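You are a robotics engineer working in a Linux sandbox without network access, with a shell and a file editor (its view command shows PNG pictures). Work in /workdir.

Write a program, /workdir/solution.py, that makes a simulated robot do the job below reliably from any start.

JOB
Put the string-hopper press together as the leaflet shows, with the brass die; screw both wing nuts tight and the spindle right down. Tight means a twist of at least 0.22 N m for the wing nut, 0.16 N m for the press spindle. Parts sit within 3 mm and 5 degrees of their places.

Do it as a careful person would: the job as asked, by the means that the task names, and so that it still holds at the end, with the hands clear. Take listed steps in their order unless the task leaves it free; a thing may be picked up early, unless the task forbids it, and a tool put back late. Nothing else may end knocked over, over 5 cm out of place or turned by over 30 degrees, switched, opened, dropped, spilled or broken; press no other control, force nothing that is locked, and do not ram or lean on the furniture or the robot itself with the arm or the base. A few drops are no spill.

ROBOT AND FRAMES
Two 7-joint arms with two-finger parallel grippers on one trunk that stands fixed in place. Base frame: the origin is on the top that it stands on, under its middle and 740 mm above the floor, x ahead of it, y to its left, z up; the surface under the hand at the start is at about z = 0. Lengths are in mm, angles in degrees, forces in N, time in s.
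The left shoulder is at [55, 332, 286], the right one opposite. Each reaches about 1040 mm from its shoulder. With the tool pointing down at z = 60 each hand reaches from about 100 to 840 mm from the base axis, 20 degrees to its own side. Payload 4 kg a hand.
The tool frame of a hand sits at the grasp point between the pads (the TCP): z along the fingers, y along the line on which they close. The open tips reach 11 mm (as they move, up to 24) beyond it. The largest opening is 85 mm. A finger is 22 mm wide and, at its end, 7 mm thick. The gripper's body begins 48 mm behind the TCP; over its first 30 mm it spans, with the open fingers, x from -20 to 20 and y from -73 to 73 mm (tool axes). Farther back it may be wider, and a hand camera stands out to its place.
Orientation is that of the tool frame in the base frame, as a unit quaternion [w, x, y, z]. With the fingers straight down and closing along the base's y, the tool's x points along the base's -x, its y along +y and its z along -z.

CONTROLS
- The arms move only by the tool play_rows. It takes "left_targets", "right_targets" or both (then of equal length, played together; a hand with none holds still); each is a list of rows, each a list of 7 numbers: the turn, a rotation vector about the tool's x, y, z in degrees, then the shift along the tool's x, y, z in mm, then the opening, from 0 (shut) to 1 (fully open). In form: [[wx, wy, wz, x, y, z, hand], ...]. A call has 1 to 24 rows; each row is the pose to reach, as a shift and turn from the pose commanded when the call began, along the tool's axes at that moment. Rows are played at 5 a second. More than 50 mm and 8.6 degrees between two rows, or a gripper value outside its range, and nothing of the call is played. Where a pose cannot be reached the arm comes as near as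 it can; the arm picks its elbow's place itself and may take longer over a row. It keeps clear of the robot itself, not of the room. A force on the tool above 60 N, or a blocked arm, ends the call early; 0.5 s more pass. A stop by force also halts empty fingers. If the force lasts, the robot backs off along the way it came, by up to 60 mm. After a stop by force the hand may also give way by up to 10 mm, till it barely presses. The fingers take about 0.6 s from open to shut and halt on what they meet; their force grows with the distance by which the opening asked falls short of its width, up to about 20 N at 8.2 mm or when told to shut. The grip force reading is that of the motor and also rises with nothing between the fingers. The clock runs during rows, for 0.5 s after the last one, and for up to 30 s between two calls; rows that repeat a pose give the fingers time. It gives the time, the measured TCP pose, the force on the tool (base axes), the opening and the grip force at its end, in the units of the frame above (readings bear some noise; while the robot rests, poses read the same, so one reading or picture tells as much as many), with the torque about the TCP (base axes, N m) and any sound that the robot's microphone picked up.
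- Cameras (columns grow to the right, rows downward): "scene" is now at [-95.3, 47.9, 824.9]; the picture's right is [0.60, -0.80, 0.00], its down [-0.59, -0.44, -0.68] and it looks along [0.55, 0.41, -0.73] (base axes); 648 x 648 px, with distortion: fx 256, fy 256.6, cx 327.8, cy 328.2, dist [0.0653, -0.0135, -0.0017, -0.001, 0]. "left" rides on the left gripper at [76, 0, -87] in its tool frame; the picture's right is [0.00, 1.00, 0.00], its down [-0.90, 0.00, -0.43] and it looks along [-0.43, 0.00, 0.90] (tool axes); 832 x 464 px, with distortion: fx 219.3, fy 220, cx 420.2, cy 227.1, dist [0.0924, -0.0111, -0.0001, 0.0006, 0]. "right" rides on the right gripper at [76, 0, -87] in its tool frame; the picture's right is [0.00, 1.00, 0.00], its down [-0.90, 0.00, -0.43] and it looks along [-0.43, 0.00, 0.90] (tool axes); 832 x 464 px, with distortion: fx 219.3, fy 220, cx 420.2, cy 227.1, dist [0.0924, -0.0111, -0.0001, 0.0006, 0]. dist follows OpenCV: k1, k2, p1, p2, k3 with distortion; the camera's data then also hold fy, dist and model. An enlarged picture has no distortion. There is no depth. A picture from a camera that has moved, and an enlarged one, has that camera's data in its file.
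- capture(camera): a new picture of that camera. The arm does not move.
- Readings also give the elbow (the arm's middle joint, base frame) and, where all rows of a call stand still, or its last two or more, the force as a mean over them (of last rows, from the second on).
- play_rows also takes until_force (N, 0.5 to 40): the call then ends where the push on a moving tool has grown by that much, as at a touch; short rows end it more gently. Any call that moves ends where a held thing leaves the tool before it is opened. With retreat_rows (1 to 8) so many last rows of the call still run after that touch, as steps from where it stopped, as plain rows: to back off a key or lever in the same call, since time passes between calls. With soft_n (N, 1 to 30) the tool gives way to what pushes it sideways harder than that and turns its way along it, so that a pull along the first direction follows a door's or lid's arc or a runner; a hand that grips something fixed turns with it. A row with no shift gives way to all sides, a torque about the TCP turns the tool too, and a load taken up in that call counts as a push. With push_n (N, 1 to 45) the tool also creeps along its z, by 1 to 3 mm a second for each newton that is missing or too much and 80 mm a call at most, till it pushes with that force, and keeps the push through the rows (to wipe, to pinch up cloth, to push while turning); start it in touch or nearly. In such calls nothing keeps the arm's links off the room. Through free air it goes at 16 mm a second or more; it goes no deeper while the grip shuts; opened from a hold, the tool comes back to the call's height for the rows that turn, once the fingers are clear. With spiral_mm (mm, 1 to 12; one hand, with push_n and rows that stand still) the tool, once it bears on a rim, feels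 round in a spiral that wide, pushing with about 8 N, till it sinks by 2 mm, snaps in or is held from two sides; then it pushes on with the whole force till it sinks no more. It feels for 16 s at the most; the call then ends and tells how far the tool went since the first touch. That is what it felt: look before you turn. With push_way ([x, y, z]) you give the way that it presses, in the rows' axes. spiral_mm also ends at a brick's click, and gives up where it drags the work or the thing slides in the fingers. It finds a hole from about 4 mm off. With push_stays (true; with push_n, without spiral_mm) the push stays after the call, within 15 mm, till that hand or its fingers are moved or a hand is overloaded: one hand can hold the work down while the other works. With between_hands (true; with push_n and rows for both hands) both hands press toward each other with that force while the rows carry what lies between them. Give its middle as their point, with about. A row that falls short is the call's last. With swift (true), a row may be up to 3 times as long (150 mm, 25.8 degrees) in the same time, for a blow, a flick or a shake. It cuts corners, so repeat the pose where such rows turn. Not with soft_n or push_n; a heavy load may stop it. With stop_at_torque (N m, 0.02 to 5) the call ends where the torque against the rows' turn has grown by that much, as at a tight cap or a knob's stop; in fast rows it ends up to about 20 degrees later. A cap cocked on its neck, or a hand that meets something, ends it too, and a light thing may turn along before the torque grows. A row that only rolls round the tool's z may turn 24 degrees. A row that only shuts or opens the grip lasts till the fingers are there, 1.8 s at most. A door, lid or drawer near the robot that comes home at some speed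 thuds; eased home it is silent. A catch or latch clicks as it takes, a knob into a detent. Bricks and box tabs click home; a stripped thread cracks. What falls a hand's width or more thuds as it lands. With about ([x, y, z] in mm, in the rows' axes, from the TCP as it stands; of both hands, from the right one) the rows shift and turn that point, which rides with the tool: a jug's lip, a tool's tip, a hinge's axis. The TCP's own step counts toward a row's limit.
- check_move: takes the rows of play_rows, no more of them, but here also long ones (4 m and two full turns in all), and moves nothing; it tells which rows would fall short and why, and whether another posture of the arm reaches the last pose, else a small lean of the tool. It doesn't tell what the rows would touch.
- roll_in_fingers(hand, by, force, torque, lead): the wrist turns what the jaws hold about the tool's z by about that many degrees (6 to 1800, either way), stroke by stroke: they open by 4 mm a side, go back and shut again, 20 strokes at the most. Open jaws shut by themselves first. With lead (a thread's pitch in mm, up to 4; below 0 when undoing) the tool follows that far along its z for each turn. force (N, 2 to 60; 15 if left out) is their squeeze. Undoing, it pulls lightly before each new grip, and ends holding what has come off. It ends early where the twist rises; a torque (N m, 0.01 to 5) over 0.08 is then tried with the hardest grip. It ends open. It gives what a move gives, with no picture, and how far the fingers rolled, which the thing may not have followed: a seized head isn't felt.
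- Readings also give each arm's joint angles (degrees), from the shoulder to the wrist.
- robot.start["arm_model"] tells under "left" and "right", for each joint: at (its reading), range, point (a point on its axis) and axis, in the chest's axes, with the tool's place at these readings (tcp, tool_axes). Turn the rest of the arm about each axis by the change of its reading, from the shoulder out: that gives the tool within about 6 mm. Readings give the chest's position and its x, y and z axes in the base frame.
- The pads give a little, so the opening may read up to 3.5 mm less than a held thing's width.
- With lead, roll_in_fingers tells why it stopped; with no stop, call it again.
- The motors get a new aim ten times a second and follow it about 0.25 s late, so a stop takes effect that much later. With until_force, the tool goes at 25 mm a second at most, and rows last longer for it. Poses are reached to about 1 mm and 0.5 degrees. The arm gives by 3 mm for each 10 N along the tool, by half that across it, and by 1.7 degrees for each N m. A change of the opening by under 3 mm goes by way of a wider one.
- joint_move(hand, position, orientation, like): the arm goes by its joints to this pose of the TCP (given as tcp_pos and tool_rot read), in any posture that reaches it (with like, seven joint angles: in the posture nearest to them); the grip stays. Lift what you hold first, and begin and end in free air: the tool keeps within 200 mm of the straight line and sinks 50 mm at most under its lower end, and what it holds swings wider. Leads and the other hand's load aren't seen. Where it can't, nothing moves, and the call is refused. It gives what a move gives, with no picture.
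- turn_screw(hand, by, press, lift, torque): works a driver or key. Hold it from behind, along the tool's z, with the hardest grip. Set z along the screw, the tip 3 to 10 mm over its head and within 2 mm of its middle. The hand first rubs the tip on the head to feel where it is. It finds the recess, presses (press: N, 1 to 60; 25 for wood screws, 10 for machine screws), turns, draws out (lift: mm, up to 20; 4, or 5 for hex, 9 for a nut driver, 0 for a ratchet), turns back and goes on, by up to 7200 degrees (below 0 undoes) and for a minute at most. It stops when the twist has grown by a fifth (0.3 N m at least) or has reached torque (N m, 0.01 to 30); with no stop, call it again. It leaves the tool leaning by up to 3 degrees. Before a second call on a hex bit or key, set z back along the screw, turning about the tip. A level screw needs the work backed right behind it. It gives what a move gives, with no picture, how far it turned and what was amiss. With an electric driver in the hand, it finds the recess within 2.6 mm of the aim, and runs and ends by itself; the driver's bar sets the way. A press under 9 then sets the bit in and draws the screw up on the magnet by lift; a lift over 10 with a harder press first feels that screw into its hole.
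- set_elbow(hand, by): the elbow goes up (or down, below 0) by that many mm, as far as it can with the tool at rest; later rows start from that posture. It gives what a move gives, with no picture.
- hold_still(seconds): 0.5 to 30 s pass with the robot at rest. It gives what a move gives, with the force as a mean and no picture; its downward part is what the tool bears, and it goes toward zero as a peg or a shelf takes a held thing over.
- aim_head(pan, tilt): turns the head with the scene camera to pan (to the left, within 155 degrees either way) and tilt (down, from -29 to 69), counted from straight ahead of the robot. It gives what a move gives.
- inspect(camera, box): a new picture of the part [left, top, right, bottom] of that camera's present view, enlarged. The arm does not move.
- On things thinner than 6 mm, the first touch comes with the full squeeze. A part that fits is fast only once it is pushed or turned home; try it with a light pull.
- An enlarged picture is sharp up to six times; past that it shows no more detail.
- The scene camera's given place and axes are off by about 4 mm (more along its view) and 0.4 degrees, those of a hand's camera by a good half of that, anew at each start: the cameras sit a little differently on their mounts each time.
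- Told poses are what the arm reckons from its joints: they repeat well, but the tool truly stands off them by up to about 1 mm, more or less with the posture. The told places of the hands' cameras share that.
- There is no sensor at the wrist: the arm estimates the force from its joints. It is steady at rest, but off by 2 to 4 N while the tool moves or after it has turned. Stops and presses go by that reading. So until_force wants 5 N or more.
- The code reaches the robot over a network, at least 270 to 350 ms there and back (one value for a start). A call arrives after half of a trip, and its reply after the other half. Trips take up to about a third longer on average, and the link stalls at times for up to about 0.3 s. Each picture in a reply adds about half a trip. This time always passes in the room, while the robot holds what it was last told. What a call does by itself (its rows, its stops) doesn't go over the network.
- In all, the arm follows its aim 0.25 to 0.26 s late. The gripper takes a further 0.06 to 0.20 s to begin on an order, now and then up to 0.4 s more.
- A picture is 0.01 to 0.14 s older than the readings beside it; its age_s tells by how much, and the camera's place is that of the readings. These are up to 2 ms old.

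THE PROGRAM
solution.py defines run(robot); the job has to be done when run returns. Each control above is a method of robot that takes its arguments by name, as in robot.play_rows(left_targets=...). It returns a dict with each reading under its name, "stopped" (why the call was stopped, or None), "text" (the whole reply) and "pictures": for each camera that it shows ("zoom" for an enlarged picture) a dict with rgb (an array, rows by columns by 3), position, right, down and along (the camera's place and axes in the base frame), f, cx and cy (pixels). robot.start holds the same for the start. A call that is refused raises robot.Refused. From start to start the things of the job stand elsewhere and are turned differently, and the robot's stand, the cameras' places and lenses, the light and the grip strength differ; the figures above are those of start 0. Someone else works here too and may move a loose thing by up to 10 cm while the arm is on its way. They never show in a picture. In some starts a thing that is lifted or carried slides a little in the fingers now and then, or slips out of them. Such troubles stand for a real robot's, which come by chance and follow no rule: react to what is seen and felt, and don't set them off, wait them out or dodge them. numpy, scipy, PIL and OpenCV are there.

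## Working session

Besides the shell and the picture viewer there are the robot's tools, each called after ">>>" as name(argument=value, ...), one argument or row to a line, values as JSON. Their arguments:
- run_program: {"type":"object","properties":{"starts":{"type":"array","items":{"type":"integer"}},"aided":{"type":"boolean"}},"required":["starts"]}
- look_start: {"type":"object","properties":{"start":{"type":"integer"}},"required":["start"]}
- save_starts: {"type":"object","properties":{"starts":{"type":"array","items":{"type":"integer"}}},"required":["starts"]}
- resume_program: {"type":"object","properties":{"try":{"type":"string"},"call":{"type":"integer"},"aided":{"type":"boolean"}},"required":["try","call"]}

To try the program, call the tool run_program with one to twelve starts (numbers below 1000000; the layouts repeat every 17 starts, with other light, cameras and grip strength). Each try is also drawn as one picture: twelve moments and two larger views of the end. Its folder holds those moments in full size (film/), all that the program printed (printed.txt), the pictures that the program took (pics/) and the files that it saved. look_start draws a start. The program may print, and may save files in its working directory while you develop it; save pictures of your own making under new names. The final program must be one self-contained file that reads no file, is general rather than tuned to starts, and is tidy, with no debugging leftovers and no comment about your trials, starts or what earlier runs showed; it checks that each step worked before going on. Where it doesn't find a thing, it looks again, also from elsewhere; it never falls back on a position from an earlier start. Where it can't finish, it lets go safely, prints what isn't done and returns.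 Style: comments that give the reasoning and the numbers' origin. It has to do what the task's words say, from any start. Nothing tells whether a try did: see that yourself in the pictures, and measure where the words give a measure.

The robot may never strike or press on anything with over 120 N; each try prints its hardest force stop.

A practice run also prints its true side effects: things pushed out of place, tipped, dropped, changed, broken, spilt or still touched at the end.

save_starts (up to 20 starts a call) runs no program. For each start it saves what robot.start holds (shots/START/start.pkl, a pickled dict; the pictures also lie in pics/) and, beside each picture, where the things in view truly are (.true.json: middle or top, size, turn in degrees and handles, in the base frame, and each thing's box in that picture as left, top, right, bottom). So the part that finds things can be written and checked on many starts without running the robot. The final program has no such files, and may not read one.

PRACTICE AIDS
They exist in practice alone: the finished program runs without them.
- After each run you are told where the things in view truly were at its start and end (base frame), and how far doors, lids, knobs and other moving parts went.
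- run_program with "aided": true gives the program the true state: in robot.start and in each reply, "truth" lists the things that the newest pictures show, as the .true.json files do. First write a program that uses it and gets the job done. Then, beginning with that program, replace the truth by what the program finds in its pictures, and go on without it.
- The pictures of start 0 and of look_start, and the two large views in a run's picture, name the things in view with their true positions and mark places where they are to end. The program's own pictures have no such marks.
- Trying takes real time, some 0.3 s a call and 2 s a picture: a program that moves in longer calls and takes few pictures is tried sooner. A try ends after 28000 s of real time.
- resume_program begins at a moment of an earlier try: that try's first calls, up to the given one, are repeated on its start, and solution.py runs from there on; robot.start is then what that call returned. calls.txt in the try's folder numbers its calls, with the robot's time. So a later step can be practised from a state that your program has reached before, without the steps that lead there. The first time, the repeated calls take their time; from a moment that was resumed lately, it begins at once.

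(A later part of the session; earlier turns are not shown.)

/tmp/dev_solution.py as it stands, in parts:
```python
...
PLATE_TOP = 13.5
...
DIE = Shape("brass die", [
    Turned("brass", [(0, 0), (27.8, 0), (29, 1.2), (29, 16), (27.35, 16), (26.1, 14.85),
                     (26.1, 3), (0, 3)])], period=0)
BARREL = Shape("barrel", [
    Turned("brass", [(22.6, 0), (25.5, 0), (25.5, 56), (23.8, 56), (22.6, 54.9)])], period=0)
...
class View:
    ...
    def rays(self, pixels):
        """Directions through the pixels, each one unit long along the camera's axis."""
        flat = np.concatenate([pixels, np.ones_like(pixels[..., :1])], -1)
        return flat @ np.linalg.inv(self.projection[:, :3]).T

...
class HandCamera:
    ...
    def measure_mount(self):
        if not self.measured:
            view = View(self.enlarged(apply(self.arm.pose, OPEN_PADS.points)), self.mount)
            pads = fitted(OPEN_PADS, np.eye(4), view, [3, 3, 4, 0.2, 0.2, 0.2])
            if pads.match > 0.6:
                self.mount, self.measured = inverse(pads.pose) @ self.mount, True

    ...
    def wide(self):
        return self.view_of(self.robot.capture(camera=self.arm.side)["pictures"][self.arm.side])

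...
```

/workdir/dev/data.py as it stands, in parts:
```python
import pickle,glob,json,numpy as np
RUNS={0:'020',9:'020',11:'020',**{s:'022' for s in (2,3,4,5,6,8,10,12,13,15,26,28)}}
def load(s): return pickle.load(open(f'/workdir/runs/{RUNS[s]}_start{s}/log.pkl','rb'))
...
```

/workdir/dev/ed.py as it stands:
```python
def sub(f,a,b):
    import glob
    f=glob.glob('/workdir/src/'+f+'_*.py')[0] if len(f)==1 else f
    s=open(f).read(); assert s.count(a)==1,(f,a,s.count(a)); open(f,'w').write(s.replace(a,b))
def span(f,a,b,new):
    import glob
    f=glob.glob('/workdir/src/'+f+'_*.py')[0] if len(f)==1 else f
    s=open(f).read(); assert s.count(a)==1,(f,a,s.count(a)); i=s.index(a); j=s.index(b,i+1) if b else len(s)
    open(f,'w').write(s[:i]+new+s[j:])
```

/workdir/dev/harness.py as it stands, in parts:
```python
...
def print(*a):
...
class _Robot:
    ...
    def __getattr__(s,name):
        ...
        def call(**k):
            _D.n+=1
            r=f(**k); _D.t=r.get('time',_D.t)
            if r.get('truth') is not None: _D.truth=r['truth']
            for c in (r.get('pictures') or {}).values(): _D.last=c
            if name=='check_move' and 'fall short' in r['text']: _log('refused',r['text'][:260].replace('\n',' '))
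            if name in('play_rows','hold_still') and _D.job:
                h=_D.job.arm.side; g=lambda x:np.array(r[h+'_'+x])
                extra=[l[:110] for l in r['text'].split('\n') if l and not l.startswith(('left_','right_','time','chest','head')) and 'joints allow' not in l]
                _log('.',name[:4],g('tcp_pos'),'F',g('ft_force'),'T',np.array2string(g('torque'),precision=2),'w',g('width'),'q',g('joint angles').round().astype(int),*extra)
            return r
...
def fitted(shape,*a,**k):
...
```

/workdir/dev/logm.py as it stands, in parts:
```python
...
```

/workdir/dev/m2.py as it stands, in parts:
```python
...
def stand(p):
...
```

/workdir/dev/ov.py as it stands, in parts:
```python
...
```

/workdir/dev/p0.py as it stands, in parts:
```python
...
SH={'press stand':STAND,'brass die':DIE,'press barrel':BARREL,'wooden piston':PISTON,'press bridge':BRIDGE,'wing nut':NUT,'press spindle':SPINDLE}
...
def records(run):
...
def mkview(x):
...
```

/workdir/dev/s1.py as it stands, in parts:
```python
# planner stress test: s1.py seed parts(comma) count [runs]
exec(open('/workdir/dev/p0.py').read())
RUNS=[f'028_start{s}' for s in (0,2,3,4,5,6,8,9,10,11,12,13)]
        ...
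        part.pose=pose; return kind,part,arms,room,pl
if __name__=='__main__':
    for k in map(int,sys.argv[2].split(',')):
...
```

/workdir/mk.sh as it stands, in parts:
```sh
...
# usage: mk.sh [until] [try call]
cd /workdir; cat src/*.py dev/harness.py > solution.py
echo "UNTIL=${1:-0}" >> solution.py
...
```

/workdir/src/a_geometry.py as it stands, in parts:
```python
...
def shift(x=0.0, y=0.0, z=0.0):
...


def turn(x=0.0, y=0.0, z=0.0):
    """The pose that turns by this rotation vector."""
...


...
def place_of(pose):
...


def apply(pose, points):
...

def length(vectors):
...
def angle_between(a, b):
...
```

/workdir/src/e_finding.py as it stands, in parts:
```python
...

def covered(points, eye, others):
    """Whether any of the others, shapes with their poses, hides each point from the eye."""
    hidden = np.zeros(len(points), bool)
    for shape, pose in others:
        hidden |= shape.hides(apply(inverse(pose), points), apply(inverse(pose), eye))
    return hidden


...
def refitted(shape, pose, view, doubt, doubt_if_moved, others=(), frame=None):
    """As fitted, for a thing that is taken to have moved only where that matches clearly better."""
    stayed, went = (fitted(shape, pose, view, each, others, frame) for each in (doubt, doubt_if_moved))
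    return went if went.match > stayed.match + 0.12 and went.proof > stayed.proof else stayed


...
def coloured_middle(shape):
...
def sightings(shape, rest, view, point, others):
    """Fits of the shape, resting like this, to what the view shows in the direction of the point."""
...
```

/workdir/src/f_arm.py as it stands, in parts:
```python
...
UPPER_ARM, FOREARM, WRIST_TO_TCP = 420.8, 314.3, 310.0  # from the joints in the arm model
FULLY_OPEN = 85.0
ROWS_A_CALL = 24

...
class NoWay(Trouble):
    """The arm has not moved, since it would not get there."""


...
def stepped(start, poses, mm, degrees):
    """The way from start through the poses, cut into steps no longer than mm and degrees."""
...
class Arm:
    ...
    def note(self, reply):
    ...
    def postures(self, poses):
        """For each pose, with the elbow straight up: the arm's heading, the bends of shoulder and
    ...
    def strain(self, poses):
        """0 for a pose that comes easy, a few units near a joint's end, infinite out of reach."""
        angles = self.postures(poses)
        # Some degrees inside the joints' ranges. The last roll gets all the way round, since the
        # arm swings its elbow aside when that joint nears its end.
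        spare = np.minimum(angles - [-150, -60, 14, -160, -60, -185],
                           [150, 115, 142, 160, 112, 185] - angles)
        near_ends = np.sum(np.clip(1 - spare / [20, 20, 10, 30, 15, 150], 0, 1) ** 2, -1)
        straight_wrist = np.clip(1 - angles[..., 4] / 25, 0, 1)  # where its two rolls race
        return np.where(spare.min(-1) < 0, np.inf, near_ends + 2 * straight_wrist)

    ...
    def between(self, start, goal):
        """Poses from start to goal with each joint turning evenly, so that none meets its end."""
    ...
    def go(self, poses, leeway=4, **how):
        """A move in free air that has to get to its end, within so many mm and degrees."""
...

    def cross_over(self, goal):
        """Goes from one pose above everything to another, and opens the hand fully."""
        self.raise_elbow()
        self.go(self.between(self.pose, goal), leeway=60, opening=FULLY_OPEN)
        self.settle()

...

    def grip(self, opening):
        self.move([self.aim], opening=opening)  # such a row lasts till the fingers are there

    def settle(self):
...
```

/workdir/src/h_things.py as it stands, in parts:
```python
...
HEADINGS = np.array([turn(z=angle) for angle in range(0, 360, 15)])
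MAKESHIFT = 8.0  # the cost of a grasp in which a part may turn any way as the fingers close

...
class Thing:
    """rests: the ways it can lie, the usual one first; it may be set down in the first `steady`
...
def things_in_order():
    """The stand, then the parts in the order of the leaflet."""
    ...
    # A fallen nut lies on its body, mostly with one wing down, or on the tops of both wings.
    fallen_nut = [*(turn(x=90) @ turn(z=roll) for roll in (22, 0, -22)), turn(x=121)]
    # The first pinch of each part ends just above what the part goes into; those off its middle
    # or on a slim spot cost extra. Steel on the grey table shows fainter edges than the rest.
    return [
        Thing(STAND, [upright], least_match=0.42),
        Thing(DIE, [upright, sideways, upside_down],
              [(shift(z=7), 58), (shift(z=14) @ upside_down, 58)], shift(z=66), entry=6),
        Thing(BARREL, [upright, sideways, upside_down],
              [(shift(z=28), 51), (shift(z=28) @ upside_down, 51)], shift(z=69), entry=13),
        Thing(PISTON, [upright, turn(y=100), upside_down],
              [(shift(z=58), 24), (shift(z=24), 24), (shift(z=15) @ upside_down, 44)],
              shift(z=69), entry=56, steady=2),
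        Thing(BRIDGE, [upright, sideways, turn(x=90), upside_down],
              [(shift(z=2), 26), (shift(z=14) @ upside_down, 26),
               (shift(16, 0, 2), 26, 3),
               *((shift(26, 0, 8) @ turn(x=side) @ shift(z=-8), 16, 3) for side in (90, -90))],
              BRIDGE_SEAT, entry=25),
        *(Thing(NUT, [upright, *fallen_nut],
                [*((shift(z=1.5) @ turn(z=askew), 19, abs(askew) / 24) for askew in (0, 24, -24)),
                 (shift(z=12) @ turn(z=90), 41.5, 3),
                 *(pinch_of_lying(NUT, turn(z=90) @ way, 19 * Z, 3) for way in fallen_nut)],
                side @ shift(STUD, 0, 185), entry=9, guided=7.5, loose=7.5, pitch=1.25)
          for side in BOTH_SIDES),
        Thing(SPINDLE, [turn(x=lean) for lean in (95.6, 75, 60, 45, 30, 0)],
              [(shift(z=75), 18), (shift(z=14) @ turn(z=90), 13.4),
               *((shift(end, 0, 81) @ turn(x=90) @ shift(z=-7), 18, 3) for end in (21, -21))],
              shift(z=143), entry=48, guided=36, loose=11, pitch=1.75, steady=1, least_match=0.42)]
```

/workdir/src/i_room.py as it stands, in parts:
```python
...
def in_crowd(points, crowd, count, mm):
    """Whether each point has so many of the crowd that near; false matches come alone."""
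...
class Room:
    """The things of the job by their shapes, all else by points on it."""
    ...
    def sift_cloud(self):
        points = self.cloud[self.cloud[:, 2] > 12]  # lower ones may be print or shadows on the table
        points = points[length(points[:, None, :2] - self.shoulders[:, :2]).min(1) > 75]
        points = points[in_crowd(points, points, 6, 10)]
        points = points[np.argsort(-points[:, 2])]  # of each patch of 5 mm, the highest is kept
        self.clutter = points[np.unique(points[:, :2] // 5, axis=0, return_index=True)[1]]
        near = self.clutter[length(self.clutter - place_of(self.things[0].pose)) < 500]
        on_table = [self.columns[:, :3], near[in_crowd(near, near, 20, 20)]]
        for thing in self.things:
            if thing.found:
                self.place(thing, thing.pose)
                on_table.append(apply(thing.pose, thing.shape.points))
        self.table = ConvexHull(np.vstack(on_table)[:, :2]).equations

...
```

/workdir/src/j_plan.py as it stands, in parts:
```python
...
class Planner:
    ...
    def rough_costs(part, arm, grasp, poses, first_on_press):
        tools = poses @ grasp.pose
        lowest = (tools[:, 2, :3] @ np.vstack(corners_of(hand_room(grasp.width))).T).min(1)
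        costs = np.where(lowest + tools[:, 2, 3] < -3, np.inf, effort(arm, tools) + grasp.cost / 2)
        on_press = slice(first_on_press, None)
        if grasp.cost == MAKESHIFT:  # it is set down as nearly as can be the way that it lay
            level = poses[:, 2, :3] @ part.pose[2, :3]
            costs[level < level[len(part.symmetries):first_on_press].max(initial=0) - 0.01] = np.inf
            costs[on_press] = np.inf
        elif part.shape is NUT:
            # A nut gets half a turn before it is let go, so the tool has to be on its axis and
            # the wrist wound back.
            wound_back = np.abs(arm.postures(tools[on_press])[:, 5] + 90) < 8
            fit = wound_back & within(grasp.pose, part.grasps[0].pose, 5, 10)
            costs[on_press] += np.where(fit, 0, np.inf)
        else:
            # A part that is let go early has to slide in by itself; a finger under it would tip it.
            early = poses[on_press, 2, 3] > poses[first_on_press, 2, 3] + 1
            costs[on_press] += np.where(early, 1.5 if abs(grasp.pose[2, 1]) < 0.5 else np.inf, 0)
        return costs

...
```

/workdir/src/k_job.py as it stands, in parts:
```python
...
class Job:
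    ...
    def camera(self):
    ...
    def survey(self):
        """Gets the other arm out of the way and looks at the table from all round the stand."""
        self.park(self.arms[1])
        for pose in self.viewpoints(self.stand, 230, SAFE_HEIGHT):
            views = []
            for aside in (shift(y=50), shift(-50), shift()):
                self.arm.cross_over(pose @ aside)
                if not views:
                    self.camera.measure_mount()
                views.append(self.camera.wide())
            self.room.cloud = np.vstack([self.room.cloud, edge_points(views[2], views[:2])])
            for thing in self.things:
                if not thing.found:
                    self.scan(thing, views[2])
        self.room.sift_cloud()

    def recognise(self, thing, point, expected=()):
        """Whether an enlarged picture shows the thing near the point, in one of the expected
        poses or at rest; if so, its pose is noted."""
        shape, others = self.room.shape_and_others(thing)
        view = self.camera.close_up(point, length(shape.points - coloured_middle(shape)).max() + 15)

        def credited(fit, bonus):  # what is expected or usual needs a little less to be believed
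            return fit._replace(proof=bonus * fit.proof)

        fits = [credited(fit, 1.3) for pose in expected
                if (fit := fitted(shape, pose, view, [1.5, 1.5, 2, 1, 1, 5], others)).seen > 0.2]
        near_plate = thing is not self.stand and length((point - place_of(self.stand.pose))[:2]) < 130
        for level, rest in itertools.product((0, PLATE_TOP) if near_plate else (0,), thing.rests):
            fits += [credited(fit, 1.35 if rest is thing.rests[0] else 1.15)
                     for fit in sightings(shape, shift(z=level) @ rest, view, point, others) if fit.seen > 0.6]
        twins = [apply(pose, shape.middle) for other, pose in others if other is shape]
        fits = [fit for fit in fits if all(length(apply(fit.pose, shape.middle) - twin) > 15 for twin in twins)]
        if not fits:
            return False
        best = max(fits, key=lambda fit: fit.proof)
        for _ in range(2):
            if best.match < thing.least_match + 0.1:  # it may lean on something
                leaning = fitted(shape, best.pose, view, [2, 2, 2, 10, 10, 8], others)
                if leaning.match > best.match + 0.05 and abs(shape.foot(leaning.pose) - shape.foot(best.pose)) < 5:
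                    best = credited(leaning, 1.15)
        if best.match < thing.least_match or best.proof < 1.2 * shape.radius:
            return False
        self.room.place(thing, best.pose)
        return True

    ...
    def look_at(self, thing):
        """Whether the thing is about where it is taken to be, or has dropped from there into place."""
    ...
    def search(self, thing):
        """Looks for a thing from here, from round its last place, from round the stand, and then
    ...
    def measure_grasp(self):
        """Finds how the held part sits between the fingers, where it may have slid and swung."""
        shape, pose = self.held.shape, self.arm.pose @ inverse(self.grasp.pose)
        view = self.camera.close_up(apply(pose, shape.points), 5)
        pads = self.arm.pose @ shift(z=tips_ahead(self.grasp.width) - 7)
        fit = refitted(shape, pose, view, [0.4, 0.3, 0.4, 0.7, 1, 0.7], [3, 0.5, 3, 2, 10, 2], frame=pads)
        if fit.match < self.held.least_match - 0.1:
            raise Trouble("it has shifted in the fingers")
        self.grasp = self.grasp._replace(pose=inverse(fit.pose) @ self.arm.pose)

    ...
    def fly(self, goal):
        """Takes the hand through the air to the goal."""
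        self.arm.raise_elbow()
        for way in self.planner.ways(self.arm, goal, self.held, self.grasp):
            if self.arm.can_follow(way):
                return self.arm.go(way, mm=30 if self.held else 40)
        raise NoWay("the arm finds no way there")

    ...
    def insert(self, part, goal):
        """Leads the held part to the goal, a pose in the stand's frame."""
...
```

```bash
cd /workdir && python3 - <<'EOF'
import json,glob
for s in (0,2,3,4,5,6,8,9,10,11,12,13,15):
    seen={}
    for f in glob.glob(f'shots/{s}/pics/*.true.json')+glob.glob(f'shots/{s}/*.true.json'):
        d=json.load(open(f))
        d=d if isinstance(d,list) else d.get('things',d)
        for t in d:
            if t['name'] in ('brass die','press barrel','wooden piston','press bridge','wing nut','press spindle') or 'size' not in t: continue
            seen[t['name']]=t
    print(s,'; '.join(f"{n} {[round(x) for x in t.get('centre',t.get('top',[]))]} {[round(x) for x in t['size']]} y{t.get('yaw')}" for n,t in seen.items() if t['size'][2]>120 or 'leaf' in n))
EOF
```

```text
0 press stand [366, 555, 97] [200, 140, 194] y59.0; leaflet [557, 259, 133] [420, 193, 265] y-132.0
2 press stand [407, 489, 97] [200, 140, 194] y-83.0; leaflet [615, 216, 133] [420, 193, 265] y-136.0
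3 press stand [373, 537, 97] [200, 140, 194] y-144.0; leaflet [595, 282, 133] [420, 193, 265] y-133.0
4 press stand [235, -215, 97] [200, 140, 194] y89.0; lamp foot [255, -800, 115] [128, 128, 230] y90.0
5 press stand [377, 602, 97] [200, 140, 194] y119.0; leaflet [635, 358, 133] [420, 193, 265] y-135.0
6 press stand [388, 551, 97] [200, 140, 194] y-132.0; leaflet [252, -122, 133] [420, 193, 265] y-136.0
8 press stand [367, 595, 97] [200, 140, 194] y-133.0; leaflet [218, -91, 133] [420, 193, 265] y-135.0
9 press stand [197, -400, 97] [200, 140, 194] y85.0
10 press stand [300, 600, 97] [200, 140, 194] y-94.0; leaflet [218, -91, 133] [420, 193, 265] y-135.0
11 press stand [398, 497, 97] [200, 140, 194] y59.0; leaflet [218, -91, 133] [420, 193, 265] y-135.0
12 press stand [402, 511, 97] [200, 140, 194] y-47.0; leaflet [672, 283, 133] [420, 193, 265] y-133.0
13 press stand [372, 546, 97] [200, 140, 194] y-143.0; leaflet [622, 308, 133] [420, 193, 265] y-133.0
15 press stand [368, 592, 97] [200, 140, 194] y-142.0; leaflet [218, -91, 133] [420, 193, 265] y-135.0
```

```bash
cd /workdir && ls runs/031_start42 runs/031_start42/film; python3 - <<'EOF'
import pickle,numpy as np
s=pickle.load(open('/workdir/shots/0/start.pkl','rb'))
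for k in ('left','right'):
    m=s['arm_model'][k]; print(k,{a:np.round(b,1).tolist() for a,b in m.items()})
EOF
```

```text
runs/031_start42:
calls.txt
film
film.png
log.pkl
log.txt
pics
printed.txt
solution.py

runs/031_start42/film:
00_0s.png
01_35s.png
02_75s.png
03_114s.png
04_158s.png
05_219s.png
06_349s.png
07_491s.png
08_641s.png
09_759s.png
10_892s.png
11_1035s.pngTraceback (most recent call last):
  File "<stdin>", line 4, in <module>
    return _wrapfunc(a, 'round', decimals=decimals, out=out)
    return _wrapit(obj, method, *args, **kwds)
    result = getattr(arr, method)(*args, **kwds)
numpy._core._exceptions._UFuncOutputCastingError: Cannot cast ufunc 'multiply' output from dtype('float64') to dtype('bool') with casting rule 'same_kind'
```

```bash
cd /workdir && python3 - <<'EOF'
import pickle,numpy as np
s=pickle.load(open('/workdir/shots/0/start.pkl','rb'))
for k in ('left','right'):
    m=s['arm_model'][k]; print(k,m)
EOF
```

```text
left {'at': [-64.17, 5.11, 8.96, 93.38, -0.83, 81.62, -106.86], 'range': [[-175.0, 175.0], [-126.0, 126.0], [-175.0, 175.0], [2.0, 145.0], [-175.0, 175.0], [-117.0, 117.0], [-175.0, 175.0]], 'point': [[60.0, 330.0, -128.3], [55.2, 332.3, 0.0], [57.6, 352.0, 209.6], [71.8, 367.0, 419.0], [137.5, 562.5, 388.4], [167.9, 662.8, 372.9], [168.2, 662.6, 205.4]], 'axis': [[0.0, 0.0, -1.0], [-0.9001, 0.4357, 0.0], [0.0388, 0.0801, 0.996], [-0.9567, 0.2908, 0.0139], [0.2858, 0.947, -0.1466], [-0.9574, 0.2888, -0.0005], [0.0003, -0.0009, -1.0]], 'slides': [False, False, False, False, False, False, False], 'tcp': [168.2, 662.5, 63.4], 'tool_axes': [[-1.0, -0.0013, -0.0003], [-0.0013, 1.0, -0.0009], [0.0003, -0.0009, -1.0]]}
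right {'at': [53.07, 27.23, 1.31, 63.62, -0.65, 89.1, 128.11], 'range': [[-175.0, 175.0], [-126.0, 126.0], [-175.0, 175.0], [2.0, 145.0], [-175.0, 175.0], [-117.0, 117.0], [-175.0, 175.0]], 'point': [[60.0, -330.0, -128.3], [64.3, -333.2, 0.0], [127.2, -260.1, 187.1], [180.0, -179.2, 374.1], [303.6, -11.3, 371.0], [368.8, 72.1, 369.4], [368.7, 72.5, 202.0]], 'axis': [[0.0, 0.0, 1.0], [-0.7994, 0.6008, 0.0], [-0.2749, -0.3657, -0.8892], [-0.787, 0.6169, -0.0104], [-0.617, -0.7868, 0.0146], [-0.7869, 0.6171, 0.0009], [0.0, -0.0014, 1.0]], 'slides': [False, False, False, False, False, False, False], 'tcp': [368.7, 72.7, 59.9], 'tool_axes': [[-1.0, -0.0002, 0.0], [-0.0002, 1.0, 0.0014], [0.0, 0.0014, -1.0]]}
```

View /workdir/runs/031_start42/film/09_759s.png

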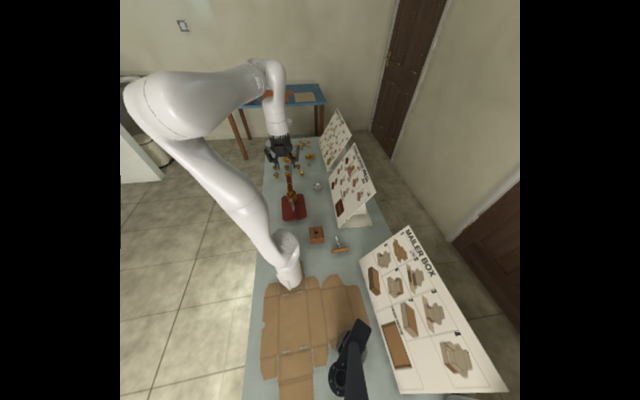

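```bash
cd /workdir && for r in 031_start42 031_start44 031_start46 031_start62 031_start55; do echo == $r; for n in $(grep set_elbow runs/$r/calls.txt | awk '{print $1+0}' | head -6); do grep " q \[" runs/$r/log.txt | awk -v n=$n '$1<n{p=$0} $1>n{print p; print $0; exit}' | sed 's/ F \[[^]]*\] T \[[^]]*\]//; s/  */ /g' | cut -c1-110; echo; done; done; grep set_elbow runs/031_start42/calls.txt | head -3
```

```text
== 031_start42
 417 815.7 . hold [342.7 548.3 239.1] w 27.6 q [ 98 72 71 51 94 -30 -154] the right upper arm leant on somethi
 421 825.1 . play [358. 351.9 238.2] w 27.6 q [ 98 59 70 56 133 -63 -172] hardest press of base, trunk or arm 

== 031_start44
 324 596.2 . hold [473.8 599.1 71.7] w 32.8 q [-50 56 -42 78 40 75 1] hardest press of base, trunk or arm so f
 330 603.5 . play [460.7 599.8 124.9] w 32.8 q [-47 36 -20 94 15 52 22] hardest press of base, trunk or arm so

== 031_start46
 471 1109.5 . hold [359.3 470.4 221.4] w 27.2 q [ 60 71 -53 70 139 68 69]
 475 1116.6 . play [453.6 248.2 221.2] w 27.2 q [ 50 69 -71 63 110 102 6] the right upper arm leant on somethi

 476 1120.8 . play [255.3 194.3 360. ] w 27.2 q [ 48 50 -77 44 53 109 -25]
 478 1127.2 . play [401. -80.3 417.1] w 84.8 q [ 28 15 -12 68 3 96 -3]

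== 031_start62
 353 718.6 . play [246.1 392.6 74.6] w 18.0 q [-108 73 -64 127 26 51 -15]
 357 727.5 . play [377.7 480.3 295.7] w 18.0 q [-91 41 -14 132 -68 84 80]

== 031_start55
 434 870.2 . hold [ 280.2 -183.4 234. ] w 27.3 q [ 7 76 -83 78 14 62 78]
 438 881.9 . play [ 235.7 -217.2 298.2] w 27.3 q [73 39 3 53 -2 89 91]

419 821.4 s set_elbow
```

```bash
cd /workdir && python3 - <<'EOF'
import glob,re,collections
rows=collections.defaultdict(list)
for d in sorted(glob.glob('runs/028_*')+glob.glob('runs/03[01]_*')):
    try: L=open(d+'/log.txt').read().split('\n')
    except: continue
    part=''
    for l in L:
        w=l.split()
        if len(w)>3 and w[2]=='insert': part=' '.join(w[3:])
        if 'next_move ->' in l: g=w[5]
        m=re.search(r'measure_grasp -> moved (\[.*?\]) (\[.*?\]).* m([\d.]+) s([\d.]+) p(-?\d+).*?(t\d+ err.*)?$',l)
        if m:
            f=lambda s:[float(x) for x in s.strip('[]').split()]
            rows[part].append((float(m[3]),float(m[4]),int(m[5]),f(m[1]),f(m[2]),d[5:],w[0],g,m[6]))
import numpy as np
for p,r in rows.items():
    a=np.array([x[:3] for x in r]); print(p,len(r),'match',np.percentile(a[:,0],[0,10,50]).round(2),'seen',np.percentile(a[:,1],[0,10,50]).round(2),'proof',np.percentile(a[:,2],[0,10,50]))
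    for x in r:
        if p=='spindle' or np.linalg.norm(x[4])>4 or x[0]<0.55: print('   ',*x)
EOF
```

```text
brass die 22 match [0.7  0.72 0.81] seen [0.77 0.79 0.81] proof [244.  246.3 281.5]
barrel 22 match [0.53 0.66 0.71] seen [0.58 0.59 0.6 ] proof [ 62.  150.2 166. ]
    0.53 0.72 62 [0.2, 0.1, -0.0] [0.1, -0.1, -0.0] 031_start43 105 w51 t0 err [ 0.4 -0.3 -0.5]
piston 49 match [0.59 0.62 0.65] seen [0.77 0.79 0.8 ] proof [157.  166.6 187. ]
bridge 20 match [0.59 0.69 0.72] seen [0.58 0.69 0.74] proof [169.  196.1 228.5]
wing nut 36 match [0.69 0.75 0.78] seen [0.81 0.82 0.83] proof [72.  85.5 95. ]
    0.69 0.81 72 [0.3, -0.1, 0.4] [0.3, 0.1, -7.0] 028_start4 346 w19 t0 err [0.1 0.2 0.2]
    0.72 0.83 80 [-0.4, 0.1, 0.0] [0.2, 0.4, -6.3] 031_start55 336 w19 t0 err [ 0.5  0.9 -0.6]
spindle 24 match [0.33 0.39 0.55] seen [0.23 0.23 0.3 ] proof [12.  19.6 40.5]
    0.85 0.23 58 [0.8, -0.6, -0.0] [0.1, -0.6, -1.2] 028_start11 520 w18 t1 err [ 1.7 -0.9 -0.1]
    0.5 0.31 36 [-0.1, 0.2, 0.2] [0.5, 0.3, 0.2] 028_start12 424 w13.4 t1 err [ 0.   0.3 -0.3]
    0.57 0.27 39 [0.0, 1.0, 1.2] [2.0, 0.1, -0.0] 028_start3 544 w13.4 t4 err [-0.5  0.4  0.3]
    0.51 0.3 37 [-0.7, -0.0, 0.1] [0.1, 0.4, 0.1] 028_start3 557 w13.4 t2 err [ 6.6 -9.1  1.2]
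    0.45 0.29 28 [0.0, -0.1, 0.1] [0.1, 0.3, -0.0] 028_start3 567 w13.4 t2 err [ 3.1 -3.   1.5]
    0.61 0.27 44 [-0.3, 1.3, 0.2] [2.2, 0.1, -0.1] 028_start3 642 w13.4 t3 err [-0.5  0.3 -0.1]
    0.77 0.72 165 [-2.4, 1.0, -1.2] [2.4, 0.5, -2.1] 028_start4 641 w13.4 t3 err [ 0.7  0.  -0. ]
    0.52 0.23 28 [-0.1, 0.5, 0.3] [1.3, 0.5, -0.0] 028_start5 545 w13.4 t0 err [-0.8  1.4  0.2]
    0.59 0.84 127 [-0.6, -1.4, 0.5] [-1.1, 0.0, 0.0] 028_start6 484 w18 t1 err [ 1.   0.4 -0.3]
    0.35 0.62 16 [12.5, -1.0, 4.4] [-0.4, -8.1, 2.7] 028_start6 787 w18 t14 err [-1.4 -4.3 -6.6]
    0.56 0.24 34 [0.7, 0.4, 0.2] [1.1, 0.1, -0.1] 028_start6 842 w13.4 t1 err [ 0.   1.3 -0.2]
    0.52 0.32 41 [-0.3, 0.1, 0.3] [0.3, 0.2, -0.2] 028_start8 592 w13.4 t0 err [ 0.6 -0.2 -0.3]
    0.54 0.23 30 [0.3, 0.3, -0.0] [1.4, 0.1, -0.1] 028_start9 429 w13.4 t0 err [0.9 1.5 0.3]
    0.58 0.28 41 [-0.3, 0.7, 0.0] [1.8, -0.3, 0.0] 031_start37 451 w13.4 t2 err [ 1.  -0.5  0.4]
    0.5 0.3 35 [0.7, 0.9, -0.3] [1.6, -0.4, 0.2] 031_start39 396 w13.4 t2 err [ 0.4 -0.6  0.1]
    0.51 0.67 71 [0.1, 0.7, -0.3] [0.1, -0.0, -0.1] 031_start40 367 w18 t0 err [ 0.2 -0.4 -0.6]
    0.81 0.69 169 [0.3, 0.5, -0.1] [0.2, -0.1, -0.1] 031_start42 409 w13.4 t0 err [ 0.5  0.6 -0.7]
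    0.55 0.68 81 [-0.5, -0.5, 0.1] [-0.5, 0.5, 0.1] 031_start43 379 w18 t1 err [ 0.  -0.7  0.1]
    0.33 0.32 12 [-0.0, -0.0, -0.0] [-0.0, -0.0, 0.0] 031_start44 587 w13.4 t2 err [ 3.1  1.8 -0.5]
    0.37 0.28 15 [-1.1, 6.3, 0.2] [6.8, -0.1, -0.1] 031_start44 594 w13.4 t2 err [ 2.3 -0.6 -1. ]
    0.58 0.31 47 [-0.3, 0.3, -0.1] [-0.1, 0.2, -0.0] 031_start46 463 w13.4 t1 err [ 0.3 -0.6 -0.7]
    0.54 0.3 40 [-1.0, 0.0, 0.2] [0.2, 0.6, -0.1] 031_start47 451 w13.4 t0 err [ 1.1 -1.4 -0.1]
    0.76 0.72 161 [-0.8, 0.4, -0.4] [3.0, -0.2, -7.6] 031_start55 426 w13.4 t3 err [0.4 0.2 0.5]
    0.6 0.82 127 [0.4, 1.1, -0.3] [0.6, -0.3, 0.1] 031_start62 359 w18 t1 err [-0.2 -0.4 -0.4]
```

```bash
cd /workdir && python3 dev/ov.py 3 520 031_start44:587,594 031_start47:451 031_start37:451 028_start3:557,567 && echo ok
```

```text
ok
```

View /workdir/pics/m.png

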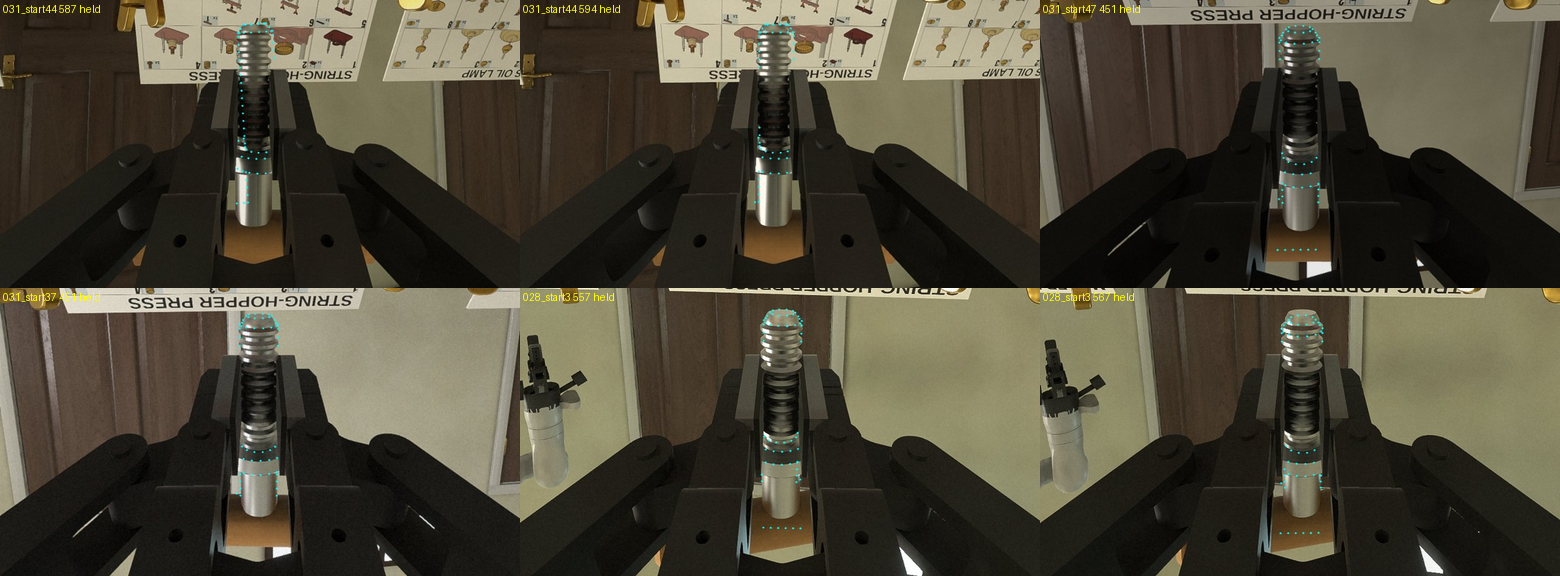

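```bash
cd /workdir && cp -r src /tmp/src_031 && python3 - <<'EOF'
import sys; sys.path.insert(0,'dev')
from ed import *
# 1. elbow
sub('f','''FULLY_OPEN = 85.0
''','''FLATTEST_SHOULDER = 60.0  # from 67 on, the upper arm would lean on a leaflet beside its column
FULLY_OPEN = 85.0
''')
sub('f','''    """The arm has not moved, since it would not get there."""''','''    """The arm does not get there, and has stayed in free air."""''')
sub('f','''                           [150, 115, 142, 160, 112, 185] - angles)
        near_ends = np.sum(np.clip(1 - spare / [20, 20, 10, 30, 15, 150], 0, 1) ** 2, -1)''','''                           [150, FLATTEST_SHOULDER, 142, 160, 112, 185] - angles)
        near_ends = np.sum(np.clip(1 - spare / [20, 10, 10, 30, 15, 150], 0, 1) ** 2, -1)''')
span('f','''    def cross_over(self, goal):''','''    def grip(self''','''    def travel(self, poses, mm):
        """A long move, in stages after each of which the elbow is seen to."""
        steps = stepped(self.aim, poses, mm, 8)
        for stage in np.array_split(steps, -(-len(steps) // 8)):
            start, shoulder = self.pose, self.joints[1]
            self.go(stage, mm=mm)
            self.raise_elbow()
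            if self.joints[1] > max(shoulder, FLATTEST_SHOULDER) + 2:
                self.go([*stage[::-1], start], mm=mm)
                raise NoWay("the elbow would come too low")

    def cross_over(self, goal):
        """Goes from one pose above everything to another, and opens the hand fully."""
        self.go(self.between(self.pose, goal), leeway=60, opening=FULLY_OPEN)
        self.raise_elbow()
        self.settle()

    def raise_elbow(self):
        """The elbow drifts aside as the tool turns, where it costs reach and comes near the room."""
        top = self.shoulder[2] + UPPER_ARM * np.cos(np.radians(self.postures(self.pose)[1]))
        if top - self.elbow[2] > 15:
            self.note(self.robot.set_elbow(hand=self.side, by=float(top - self.elbow[2])))

''')
sub('k','''                return self.arm.go(way, mm=30 if self.held else 40)''','''                return self.arm.travel(way, mm=30 if self.held else 40)''')
sub('k','''            views = []
            for aside in (shift(y=50), shift(-50), shift()):
                self.arm.cross_over(pose @ aside)
                if not views:
                    self.camera.measure_mount()
                views.append(self.camera.wide())
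''','''            self.arm.cross_over(pose)
            self.camera.measure_mount()
            views = []
            for aside in (shift(y=50), shift(-50), shift()):
                self.arm.go([pose @ aside], leeway=60)
                self.arm.settle()
                views.append(self.camera.wide())
''')
# 3. makeshift
sub('j','''            costs[on_press] = np.inf
        elif''','''            costs[1:len(part.symmetries)] = costs[on_press] = np.inf
        elif''')
# 4b. in-hand
sub('e','''    return went if went.match > stayed.match + 0.12 and went.proof > stayed.proof else stayed''','''    return went if went.match > stayed.match + 0.12 and went.proof > max(stayed.proof, 25) else stayed''')
sub('k','''        if fit.match < self.held.least_match - 0.1:''','''        if fit.match < self.held.least_match - 0.1 and fit.seen > 0.4:''')
# 5. strays
sub('i','''        points = points[in_crowd(points, points, 6, 10)]
''','''        points = points[in_crowd(points, points, 6, 10)]
        points = points[in_crowd(points, points, 16, 40) | (points[:, 2] < 70)]  # what is high is big
''')
# 2./6.
sub('h','''Thing(BARREL, [upright, sideways, upside_down],''','''Thing(BARREL, [upright, sideways],''')
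sub('h','''turn(z=90) @ way, 19 * Z, 3)''','''turn(z=90) @ way, 19 * Z, 4)''')
sub('dev/harness.py','''if name in('play_rows','hold_still') and''','''if name in('play_rows','hold_still','set_elbow') and''')
EOF
grep -n "recognise -> spindle" runs/031_start44/log.txt | sed 's/  */ /g' | cut -c1-200 | head -50
```

```text
22: 25 21.8 recognise -> spindle True [419.6 518.6 17. ] h45.8 l96.0 best [419.6 518.6 17. ] h45.8 l96.0 m0.61 s0.87 p156 n18 | true [451. 487. 13.] y46.0 t96 err [ 0.7 0.4 -0.7]
478: 418 826.8 recognise -> spindle True [419.4 519.1 17.8] h45.7 l96.0 best [419.4 519.1 17.8] h45.7 l96.0 m0.52 s0.82 p107 n19 | true [451. 487. 13.] y46.0 t96 err [0.4 0.9 0.2]
481: 421 830.9 recognise -> spindle False [418.5 517.9 8.6] h45.9 l92.7 m0.45 s0.64 p59 n21 | true [451. 487. 13.] y46.0 t96 err [-0.2 -0.4 -6.5]
489: 425 836.2 recognise -> spindle False [419.6 519.4 17.1] h45.6 l95.7 m0.43 s0.65 p55 n21 | true [451. 487. 13.] y46.0 t96 err [ 0.5 1.1 -0.3]
490: 427 836.2 recognise -> spindle False [129.9 328.9 7.1] h144.3 l62.2 m0.26 s1.00 p4 n20 | true [451. 487. 13.] y46.0 t96 err [-299.6 -124.6 15. ]
491: 428 836.2 recognise -> spindle False [291.6 355.8 2.1] h141.8 l44.4 m0.35 s1.00 p29 n20 | true [451. 487. 13.] y46.0 t96 err [-142.6 -104.6 21.3]
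492: 429 836.2 recognise -> spindle False [122.5 329.6 7.2] h141.9 l64.8 m0.24 s1.00 p-3 n20 | true [451. 487. 13.] y46.0 t96 err [-304.5 -124.4 13.4]
493: 430 836.2 recognise -> spindle False [283.7 366.3 0.2] h135.7 l41.8 m0.32 s1.00 p20 n20 | true [451. 487. 13.] y46.0 t96 err [-146.5 -99. 20.8]
494: 431 836.2 recognise -> spindle False [275.9 357.4 -5.8] h136.7 l44.2 m0.39 s1.00 p39 n20 | true [451. 487. 13.] y46.0 t96 err [-154.2 -106.3 13.5]
498: 436 853.7 recognise -> spindle True [418.9 518.3 16.5] h45.9 l96.0 best [418.9 518.4 16.6] h45.8 l96.0 m0.65 s0.89 p176 n19 | true [451. 487. 13.] y46.0 t96 err [ 0. 0.2 -1.2]
503: 442 862.9 recognise -> spindle True [418.3 518.5 17.1] h45.7 l96.0 best [418.3 518.5 17.1] h45.7 l96.0 m0.53 s1.00 p129 n19 | true [451. 487. 13.] y46.0 t96 err [-0.6 0.2 -0.6]
506: 445 867.3 recognise -> spindle False [418.6 518.1 12.6] h45.8 l94.5 m0.46 s0.63 p60 n21 | true [451. 487. 13.] y46.0 t96 err [-0.2 -0.2 -3.9]
514: 449 872.6 recognise -> spindle True [420.4 520. 19.5] h45.2 l97.8 best [420.4 520. 19.5] h45.2 l97.8 m0.47 s0.66 p70 n21 | true [451. 487. 13.] y46.0 t96 err [0.8 1.3 0.4]
519: 455 878.0 recognise -> spindle False [421.9 521. 22.2] h45.3 l98.8 m0.41 s0.69 p51 n21 | true [451. 487. 13.] y46.0 t96 err [2.9 3.1 2.3]
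527: 459 883.3 recognise -> spindle True [418.3 518.4 14.3] h45.8 l93.8 best [420.1 519.2 9.5] h45.5 l86.7 m0.49 s0.89 p97 n21 | true [451. 487. 13.] y46.0 t96 err [ 1.1 0.6 -0.9]
532: 465 889.4 recognise -> spindle False [415.6 515.4 17.9] h45.8 l97.1 m0.38 s0.70 p44 n21 | true [451. 487. 13.] y46.0 t96 err [-3.5 -2.9 -0.6]
540: 469 894.8 recognise -> spindle True [418.1 518.6 14.1] h45.9 l94.0 best [418.1 518.7 12.7] h45.8 l93.2 m0.51 s0.90 p108 n21 | true [451. 487. 13.] y46.0 t96 err [-0.7 0.4 -2.8]
545: 475 900.8 recognise -> spindle False [418.5 518.7 13.3] h46.2 l95.5 m0.43 s0.66 p54 n21 | true [451. 487. 13.] y46.0 t96 err [-0. 0.8 -4. ]
553: 479 906.4 recognise -> spindle True [418.3 518.3 17.7] h45.9 l96.7 best [418.3 518.3 17.6] h45.9 l96.6 m0.50 s0.90 p103 n21 | true [451. 487. 13.] y46.0 t96 err [-0.6 0.1 -0.6]
558: 485 912.4 recognise -> spindle False [420.6 519.4 24.8] h45.9 l99.4 m0.44 s0.68 p60 n21 | true [451. 487. 13.] y46.0 t96 err [1. 1. 4.5]
566: 489 917.9 recognise -> spindle True [418.4 518.1 18.3] h45.9 l96.7 best [418.4 518.1 18.2] h45.9 l96.7 m0.53 s0.90 p117 n19 | true [451. 487. 13.] y46.0 t96 err [-0.5 -0. 0. ]
571: 495 924.0 recognise -> spindle False [420.4 519.9 21.9] h46.0 l98.2 m0.41 s0.66 p50 n21 | true [451. 487. 13.] y46.0 t96 err [0.9 1.4 2.4]
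579: 499 929.3 recognise -> spindle True [418.4 518.2 18.3] h46.0 l96.8 best [418.4 518.2 18.3] h46.0 l96.8 m0.53 s0.88 p117 n19 | true [451. 487. 13.] y46.0 t96 err [-0.5 0.1 0. ]
584: 505 934.7 recognise -> spindle True [420.3 519.1 23.7] h45.7 l99.0 best [420.4 518.6 26.7] h45.9 l100.3 m0.47 s0.67 p70 n21 | true [451. 487. 13.] y46.0 t96 err [1. 0.6 5.6]
587: 508 939.1 recognise -> spindle False [419.9 519.7 15.6] h45.1 l95.4 m0.45 s0.63 p59 n21 | true [451. 487. 13.] y46.0 t96 err [ 0.1 0.5 -1.7]
595: 512 944.5 recognise -> spindle True [419.7 520.1 18.4] h45.2 l97.2 best [419.7 520.1 18.4] h45.2 l97.2 m0.43 s0.66 p56 n21 | true [451. 487. 13.] y46.0 t96 err [ 0.1 1.3 -0.2]
600: 518 950.1 recognise -> spindle False [420.4 520.3 21.7] h45.0 l99.3 m0.41 s0.66 p47 n21 | true [451. 487. 13.] y46.0 t96 err [0.5 1.5 1.4]
608: 522 955.3 recognise -> spindle True [418.5 518.4 17.4] h45.7 l95.9 best [418.5 518.4 18.1] h46.4 l96.9 m0.49 s0.89 p99 n21 | true [451. 487. 13.] y46.0 t96 err [-0.4 0.3 -0.3]
613: 528 961.4 recognise -> spindle True [420.7 519.1 26.9] h45.8 l100.1 best [420.7 519.1 26.9] h45.8 l100.1 m0.48 s0.66 p72 n21 | true [451. 487. 13.] y46.0 t96 err [1.1 1. 6. ]
616: 531 965.4 recognise -> spindle False [420.9 521.1 16.6] h46.0 l95.5 m0.43 s0.64 p54 n21 | true [451. 487. 13.] y46.0 t96 err [ 2.2 3. -0.6]
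624: 535 970.9 recognise -> spindle False [421.1 519.8 25.2] h46.3 l100.4 m0.45 s0.65 p61 n21 | true [451. 487. 13.] y46.0 t96 err [1.1 1.2 4.1]
625: 537 970.9 recognise -> spindle False [121. 333.2 7.6] h134.3 l63.1 m0.27 s1.00 p7 n20 | true [451. 487. 13.] y46.0 t96 err [-301.1 -125.9 14.9]
626: 538 970.9 recognise -> spindle False [133. 329.5 2.5] h137.2 l57.9 m0.25 s1.00 p1 n20 | true [451. 487. 13.] y46.0 t96 err [-292.5 -129.1 13.4]
627: 539 970.9 recognise -> spindle False [289.7 353.2 2.3] h138.9 l45.6 m0.34 s1.00 p26 n20 | true [451. 487. 13.] y46.0 t96 err [-141.5 -108.5 20.8]
628: 540 970.9 recognise -> spindle False [290. 353.2 0.5] h140.4 l44.7 m0.32 s1.00 p21 n20 | true [451. 487. 13.] y46.0 t96 err [-142.7 -107.9 19.5]
629: 541 970.9 recognise -> spindle False [285.6 362.6 2.9] h134.8 l44.0 m0.36 s1.00 p31 n20 | true [451. 487. 13.] y46.0 t96 err [-143.1 -102.5 22.3]
633: 546 988.4 recognise -> spindle True [418.9 518. 16.5] h45.8 l96.0 best [418.9 518. 16.5] h45.8 l96.0 m0.67 s0.89 p184 n19 | true [451. 487. 13.] y46.0 t96 err [ 0. -0.2 -1.3]
638: 552 997.6 recognise -> spindle True [418.3 518.2 16.9] h45.7 l95.8 best [418.4 518.4 17.1] h45.8 l96.0 m0.52 s1.00 p124 n21 | true [451. 487. 13.] y46.0 t96 err [-0.5 0.2 -0.6]
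641: 555 1002.0 recognise -> spindle True [419.2 518.7 12.7] h45.3 l94.4 best [419.2 518.7 12.7] h45.3 l94.4 m0.46 s0.63 p61 n21 | true [451. 487. 13.] y46.0 t96 err [-0. 0. -3.8]
650: 560 1010.2 recognise -> spindle False [418.9 518. 13.1] h45.7 l94.8 m0.46 s0.49 p52 n19 | true [451. 487. 13.] y46.0 t96 err [-0. -0.4 -3.7]
651: 562 1010.2 recognise -> spindle False [213.1 295.7 17.7] h136.7 l94.9 m0.31 s0.91 p23 n20 | true [451. 487. 13.] y46.0 t96 err [-207.1 -158.7 0.9]
652: 563 1010.2 recognise -> spindle False [264.3 352.1 -1.8] h137.4 l52.5 m0.35 s1.00 p30 n20 | true [451. 487. 13.] y46.0 t96 err [-163. -108.3 12.7]
653: 564 1010.2 recognise -> spindle False [259.4 360.3 -0.2] h131.0 l52.6 m0.34 s1.00 p26 n20 | true [451. 487. 13.] y46.0 t96 err [-163.8 -104.1 14.1]
654: 565 1010.2 recognise -> spindle False [210.1 292.5 16.2] h138.2 l95.9 m0.33 s0.91 p31 n20 | true [451. 487. 13.] y46.0 t96 err [-211. -161.3 -1.4]
658: 570 1026.2 recognise -> spindle True [419. 518.3 16.7] h45.9 l96.0 best [419. 518.3 16.7] h45.9 l96.0 m0.64 s0.88 p170 n19 | true [451. 487. 13.] y46.0 t96 err [ 0.1 0.1 -1. ]
663: 576 1035.5 recognise -> spindle True [418.7 518.2 17.9] h45.8 l96.5 best [418.7 518.2 17.9] h45.8 l96.5 m0.54 s1.00 p134 n19 | true [451. 487. 13.] y46.0 t96 err [-0.2 0. -0.2]
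666: 579 1039.8 recognise -> spindle True [418.4 518.4 12.8] h45.7 l94.3 best [418.4 518.4 12.8] h45.7 l94.3 m0.46 s0.63 p60 n21 | true [451. 487. 13.] y46.0 t96 err [-0.4 0.1 -3.6]
700: 602 1072.9 recognise -> spindle True [301.1 597.8 153.5] h-124.6 l0.3 best [301.1 597.8 153.5] h-124.6 l0.3 m0.53 s0.66 p81 n25 | true [300. 599. 199.] y57.0 t0 err [ 0.9 -1. -0.5]
710: 610 1087.5 recognise -> spindle True [300.3 599.8 152.6] h-124.0 l0.9 best [300.3 599.8 152.6] h-124.0 l0.9 m0.65 s0.82 p136 n61 | true [300. 599. 199.] y57.0 t0 err [ 0. 0.1 -1.4]
```

```bash
cd /workdir && python3 - <<'EOF'
import sys; sys.path.insert(0,'dev')
from ed import *
span('k','''        def credited(fit, bonus):''','''        twins = ''','''        def at_rest(kind, rest):
            rest_of_them = [other for other in others if kind is shape or other[0] is not kind]
            return [fit for fit in sightings(kind, rest, view, point, rest_of_them) if fit.seen > 0.6]

        fits = [credited(fit, 1.3) for pose in expected
                if (fit := fitted(shape, pose, view, [1.5, 1.5, 2, 1, 1, 5], others)).seen > 0.2]
        if thing.found:
            fits.append(credited(fitted(shape, thing.pose, view, [1, 1, 0.7, 0.7, 0.7, 1.5], others), 1.8, 0.1))
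        rivals = [fit.match - 0.1 for kind in LOOK_ALIKES.get(shape, ()) for fit in at_rest(kind, np.eye(4))]
        near_plate = thing is not self.stand and length((point - place_of(self.stand.pose))[:2]) < 130
        for level, rest in itertools.product((0, PLATE_TOP) if near_plate else (0,), thing.rests):
            fits += [credited(fit, 1.35 if rest is thing.rests[0] else 1.15)
                     for fit in at_rest(shape, shift(z=level) @ rest) if fit.match > max(rivals, default=0)]
''')
sub('k','leaning.match > best.match + 0.05','leaning.match > best.match + 0.08')
sub('e','''def covered(points''','''def credited(fit, factor, match=0.0):
    """What is expected or usual needs less to be believed."""
    return fit._replace(proof=factor * fit.proof, match=fit.match + match)


def covered(points''')
sub('h','''MAKESHIFT = 8.0''','''LOOK_ALIKES = {DIE: [BARREL], BARREL: [DIE]}  # from above, both are brass rings
MAKESHIFT = 8.0''')
EOF
cat > dev/r1.py <<'EOF'
# replay of all logged recognise calls: r1.py GLOB [name] ; prints those that changed or are wrong
exec(open('/workdir/dev/p0.py').read())
import re,types
TN={v.name:k for k,v in SH.items()}
TH=things_in_order()
def replay(d,only=None,calls=None):
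    L=open(d+'/log.txt').read().split('\n'); holds={int(l.split()[0]) for l in L if ' . hold' in l}
    want={}
    for l in L:
        m=re.match(r' *(\d+) +[\d.]+ +recognise -> (.*?) (True|False)',l)
        if m and (not only or m[2] in only) and (not calls or int(m[1]) in calls): want[int(m[1])]=(m[2],m[3]=='True')
    for x in records(d.split('/')[-1]):
        if x[0]!='view' or x[1] not in want: continue
        name,was=want[x[1]]; v=mkview(x)
        for t,s in zip(TH,v.state['things']): vars(t).update(s)
        j=Job.__new__(Job); j.things,j.stand=TH,TH[0]; j.room=Room(TH,[[55,332,286],[55,-332,286]])
        class A:
            settle=staticmethod(lambda:None)
        j.arm=A(); j.cameras={j.arm:types.SimpleNamespace(close_up=lambda *a:v)}
        ray=v.pose[:3,2] if abs(v.lens[0,2]-v.rgb.shape[1]/2)<2 else v.rays(np.array(v.rgb.shape[1::-1])/2.)
        c=[t for t in TH if t.name==name and not t.mounted]
        look=x[1]-1 in holds
        if look: thing=min([t for t in c if t.pose is not None],key=lambda t:angle_between(place_of(t.pose)-v.eye,ray))
        else: thing=next(t for t in c if not t.found)
        h=apply(thing.rests[0],coloured_middle(thing.shape))[2]; point=v.eye+ray*(h-v.eye[2])/ray[2]
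        r=j.look_at(thing) if look else j.recognise(thing,point)
        err=None
        if r:
            ts=[t for t in v.truth if t['name']==TN[name]]; m=apply(thing.pose,thing.shape.middle)
            if ts: t=min(ts,key=lambda t:length(m-t['centre'])); err=m-t['centre']
        yield x[1],name,look,was,r,err,thing,v
if __name__=='__main__':
    n=0
    for d in sorted(glob.glob('/workdir/runs/'+sys.argv[1])):
        for c,name,look,was,r,err,thing,v in replay(d,sys.argv[2].split(',') if len(sys.argv)>2 else None):
            n+=1
            if r!=was or (r and (err is None or length(err)>3)): print(d[-11:],c,name,'look' if look else 'scan',was,'->',r,err,flush=True)
    print(n,'calls')
EOF
(timeout 550 python3 dev/r1.py '031_start[35]*' > /tmp/a.txt 2>&1; timeout 200 python3 dev/r1.py '031_start62' >> /tmp/a.txt 2>&1) & timeout 560 python3 dev/r1.py '031_start4*' > /tmp/b.txt 2>&1; wait; cat /tmp/a.txt /tmp/b.txt
```

```text
031_start37 16 barrel scan True -> False None
031_start39 39 spindle scan False -> True [ 0.5 -1.7 -0.5]
031_start55 50 brass die scan True -> False None
172 calls
38 calls
031_start40 26 spindle scan True -> True [-2.6  1.6 -0.6]
031_start40 36 bridge scan True -> True [-4.4 -0.  -1.1]
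031_start40 49 wing nut scan True -> True [-1.1  2.8  0.1]
031_start44 421 spindle look False -> True [-0.5 -0.1 -0.6]
031_start44 445 spindle look False -> True [-0.4 -0.1 -0.9]
031_start44 455 spindle look False -> True [2.6 3.1 0.5]
031_start44 475 spindle look False -> True [-0.6  0.2 -4.3]
031_start44 485 spindle look False -> True [ 0.6  1.  -0.1]
031_start44 495 spindle look False -> True [0.6 1.3 0.3]
031_start44 505 spindle look True -> True [0.9 0.7 3.7]
031_start44 518 spindle look False -> True [-0.7  0.7 -3.8]
031_start44 531 spindle look False -> True [ 0.4  1.  -2.8]
031_start46 16 barrel scan True -> False None
031_start46 129 barrel scan True -> False None
339 calls
```

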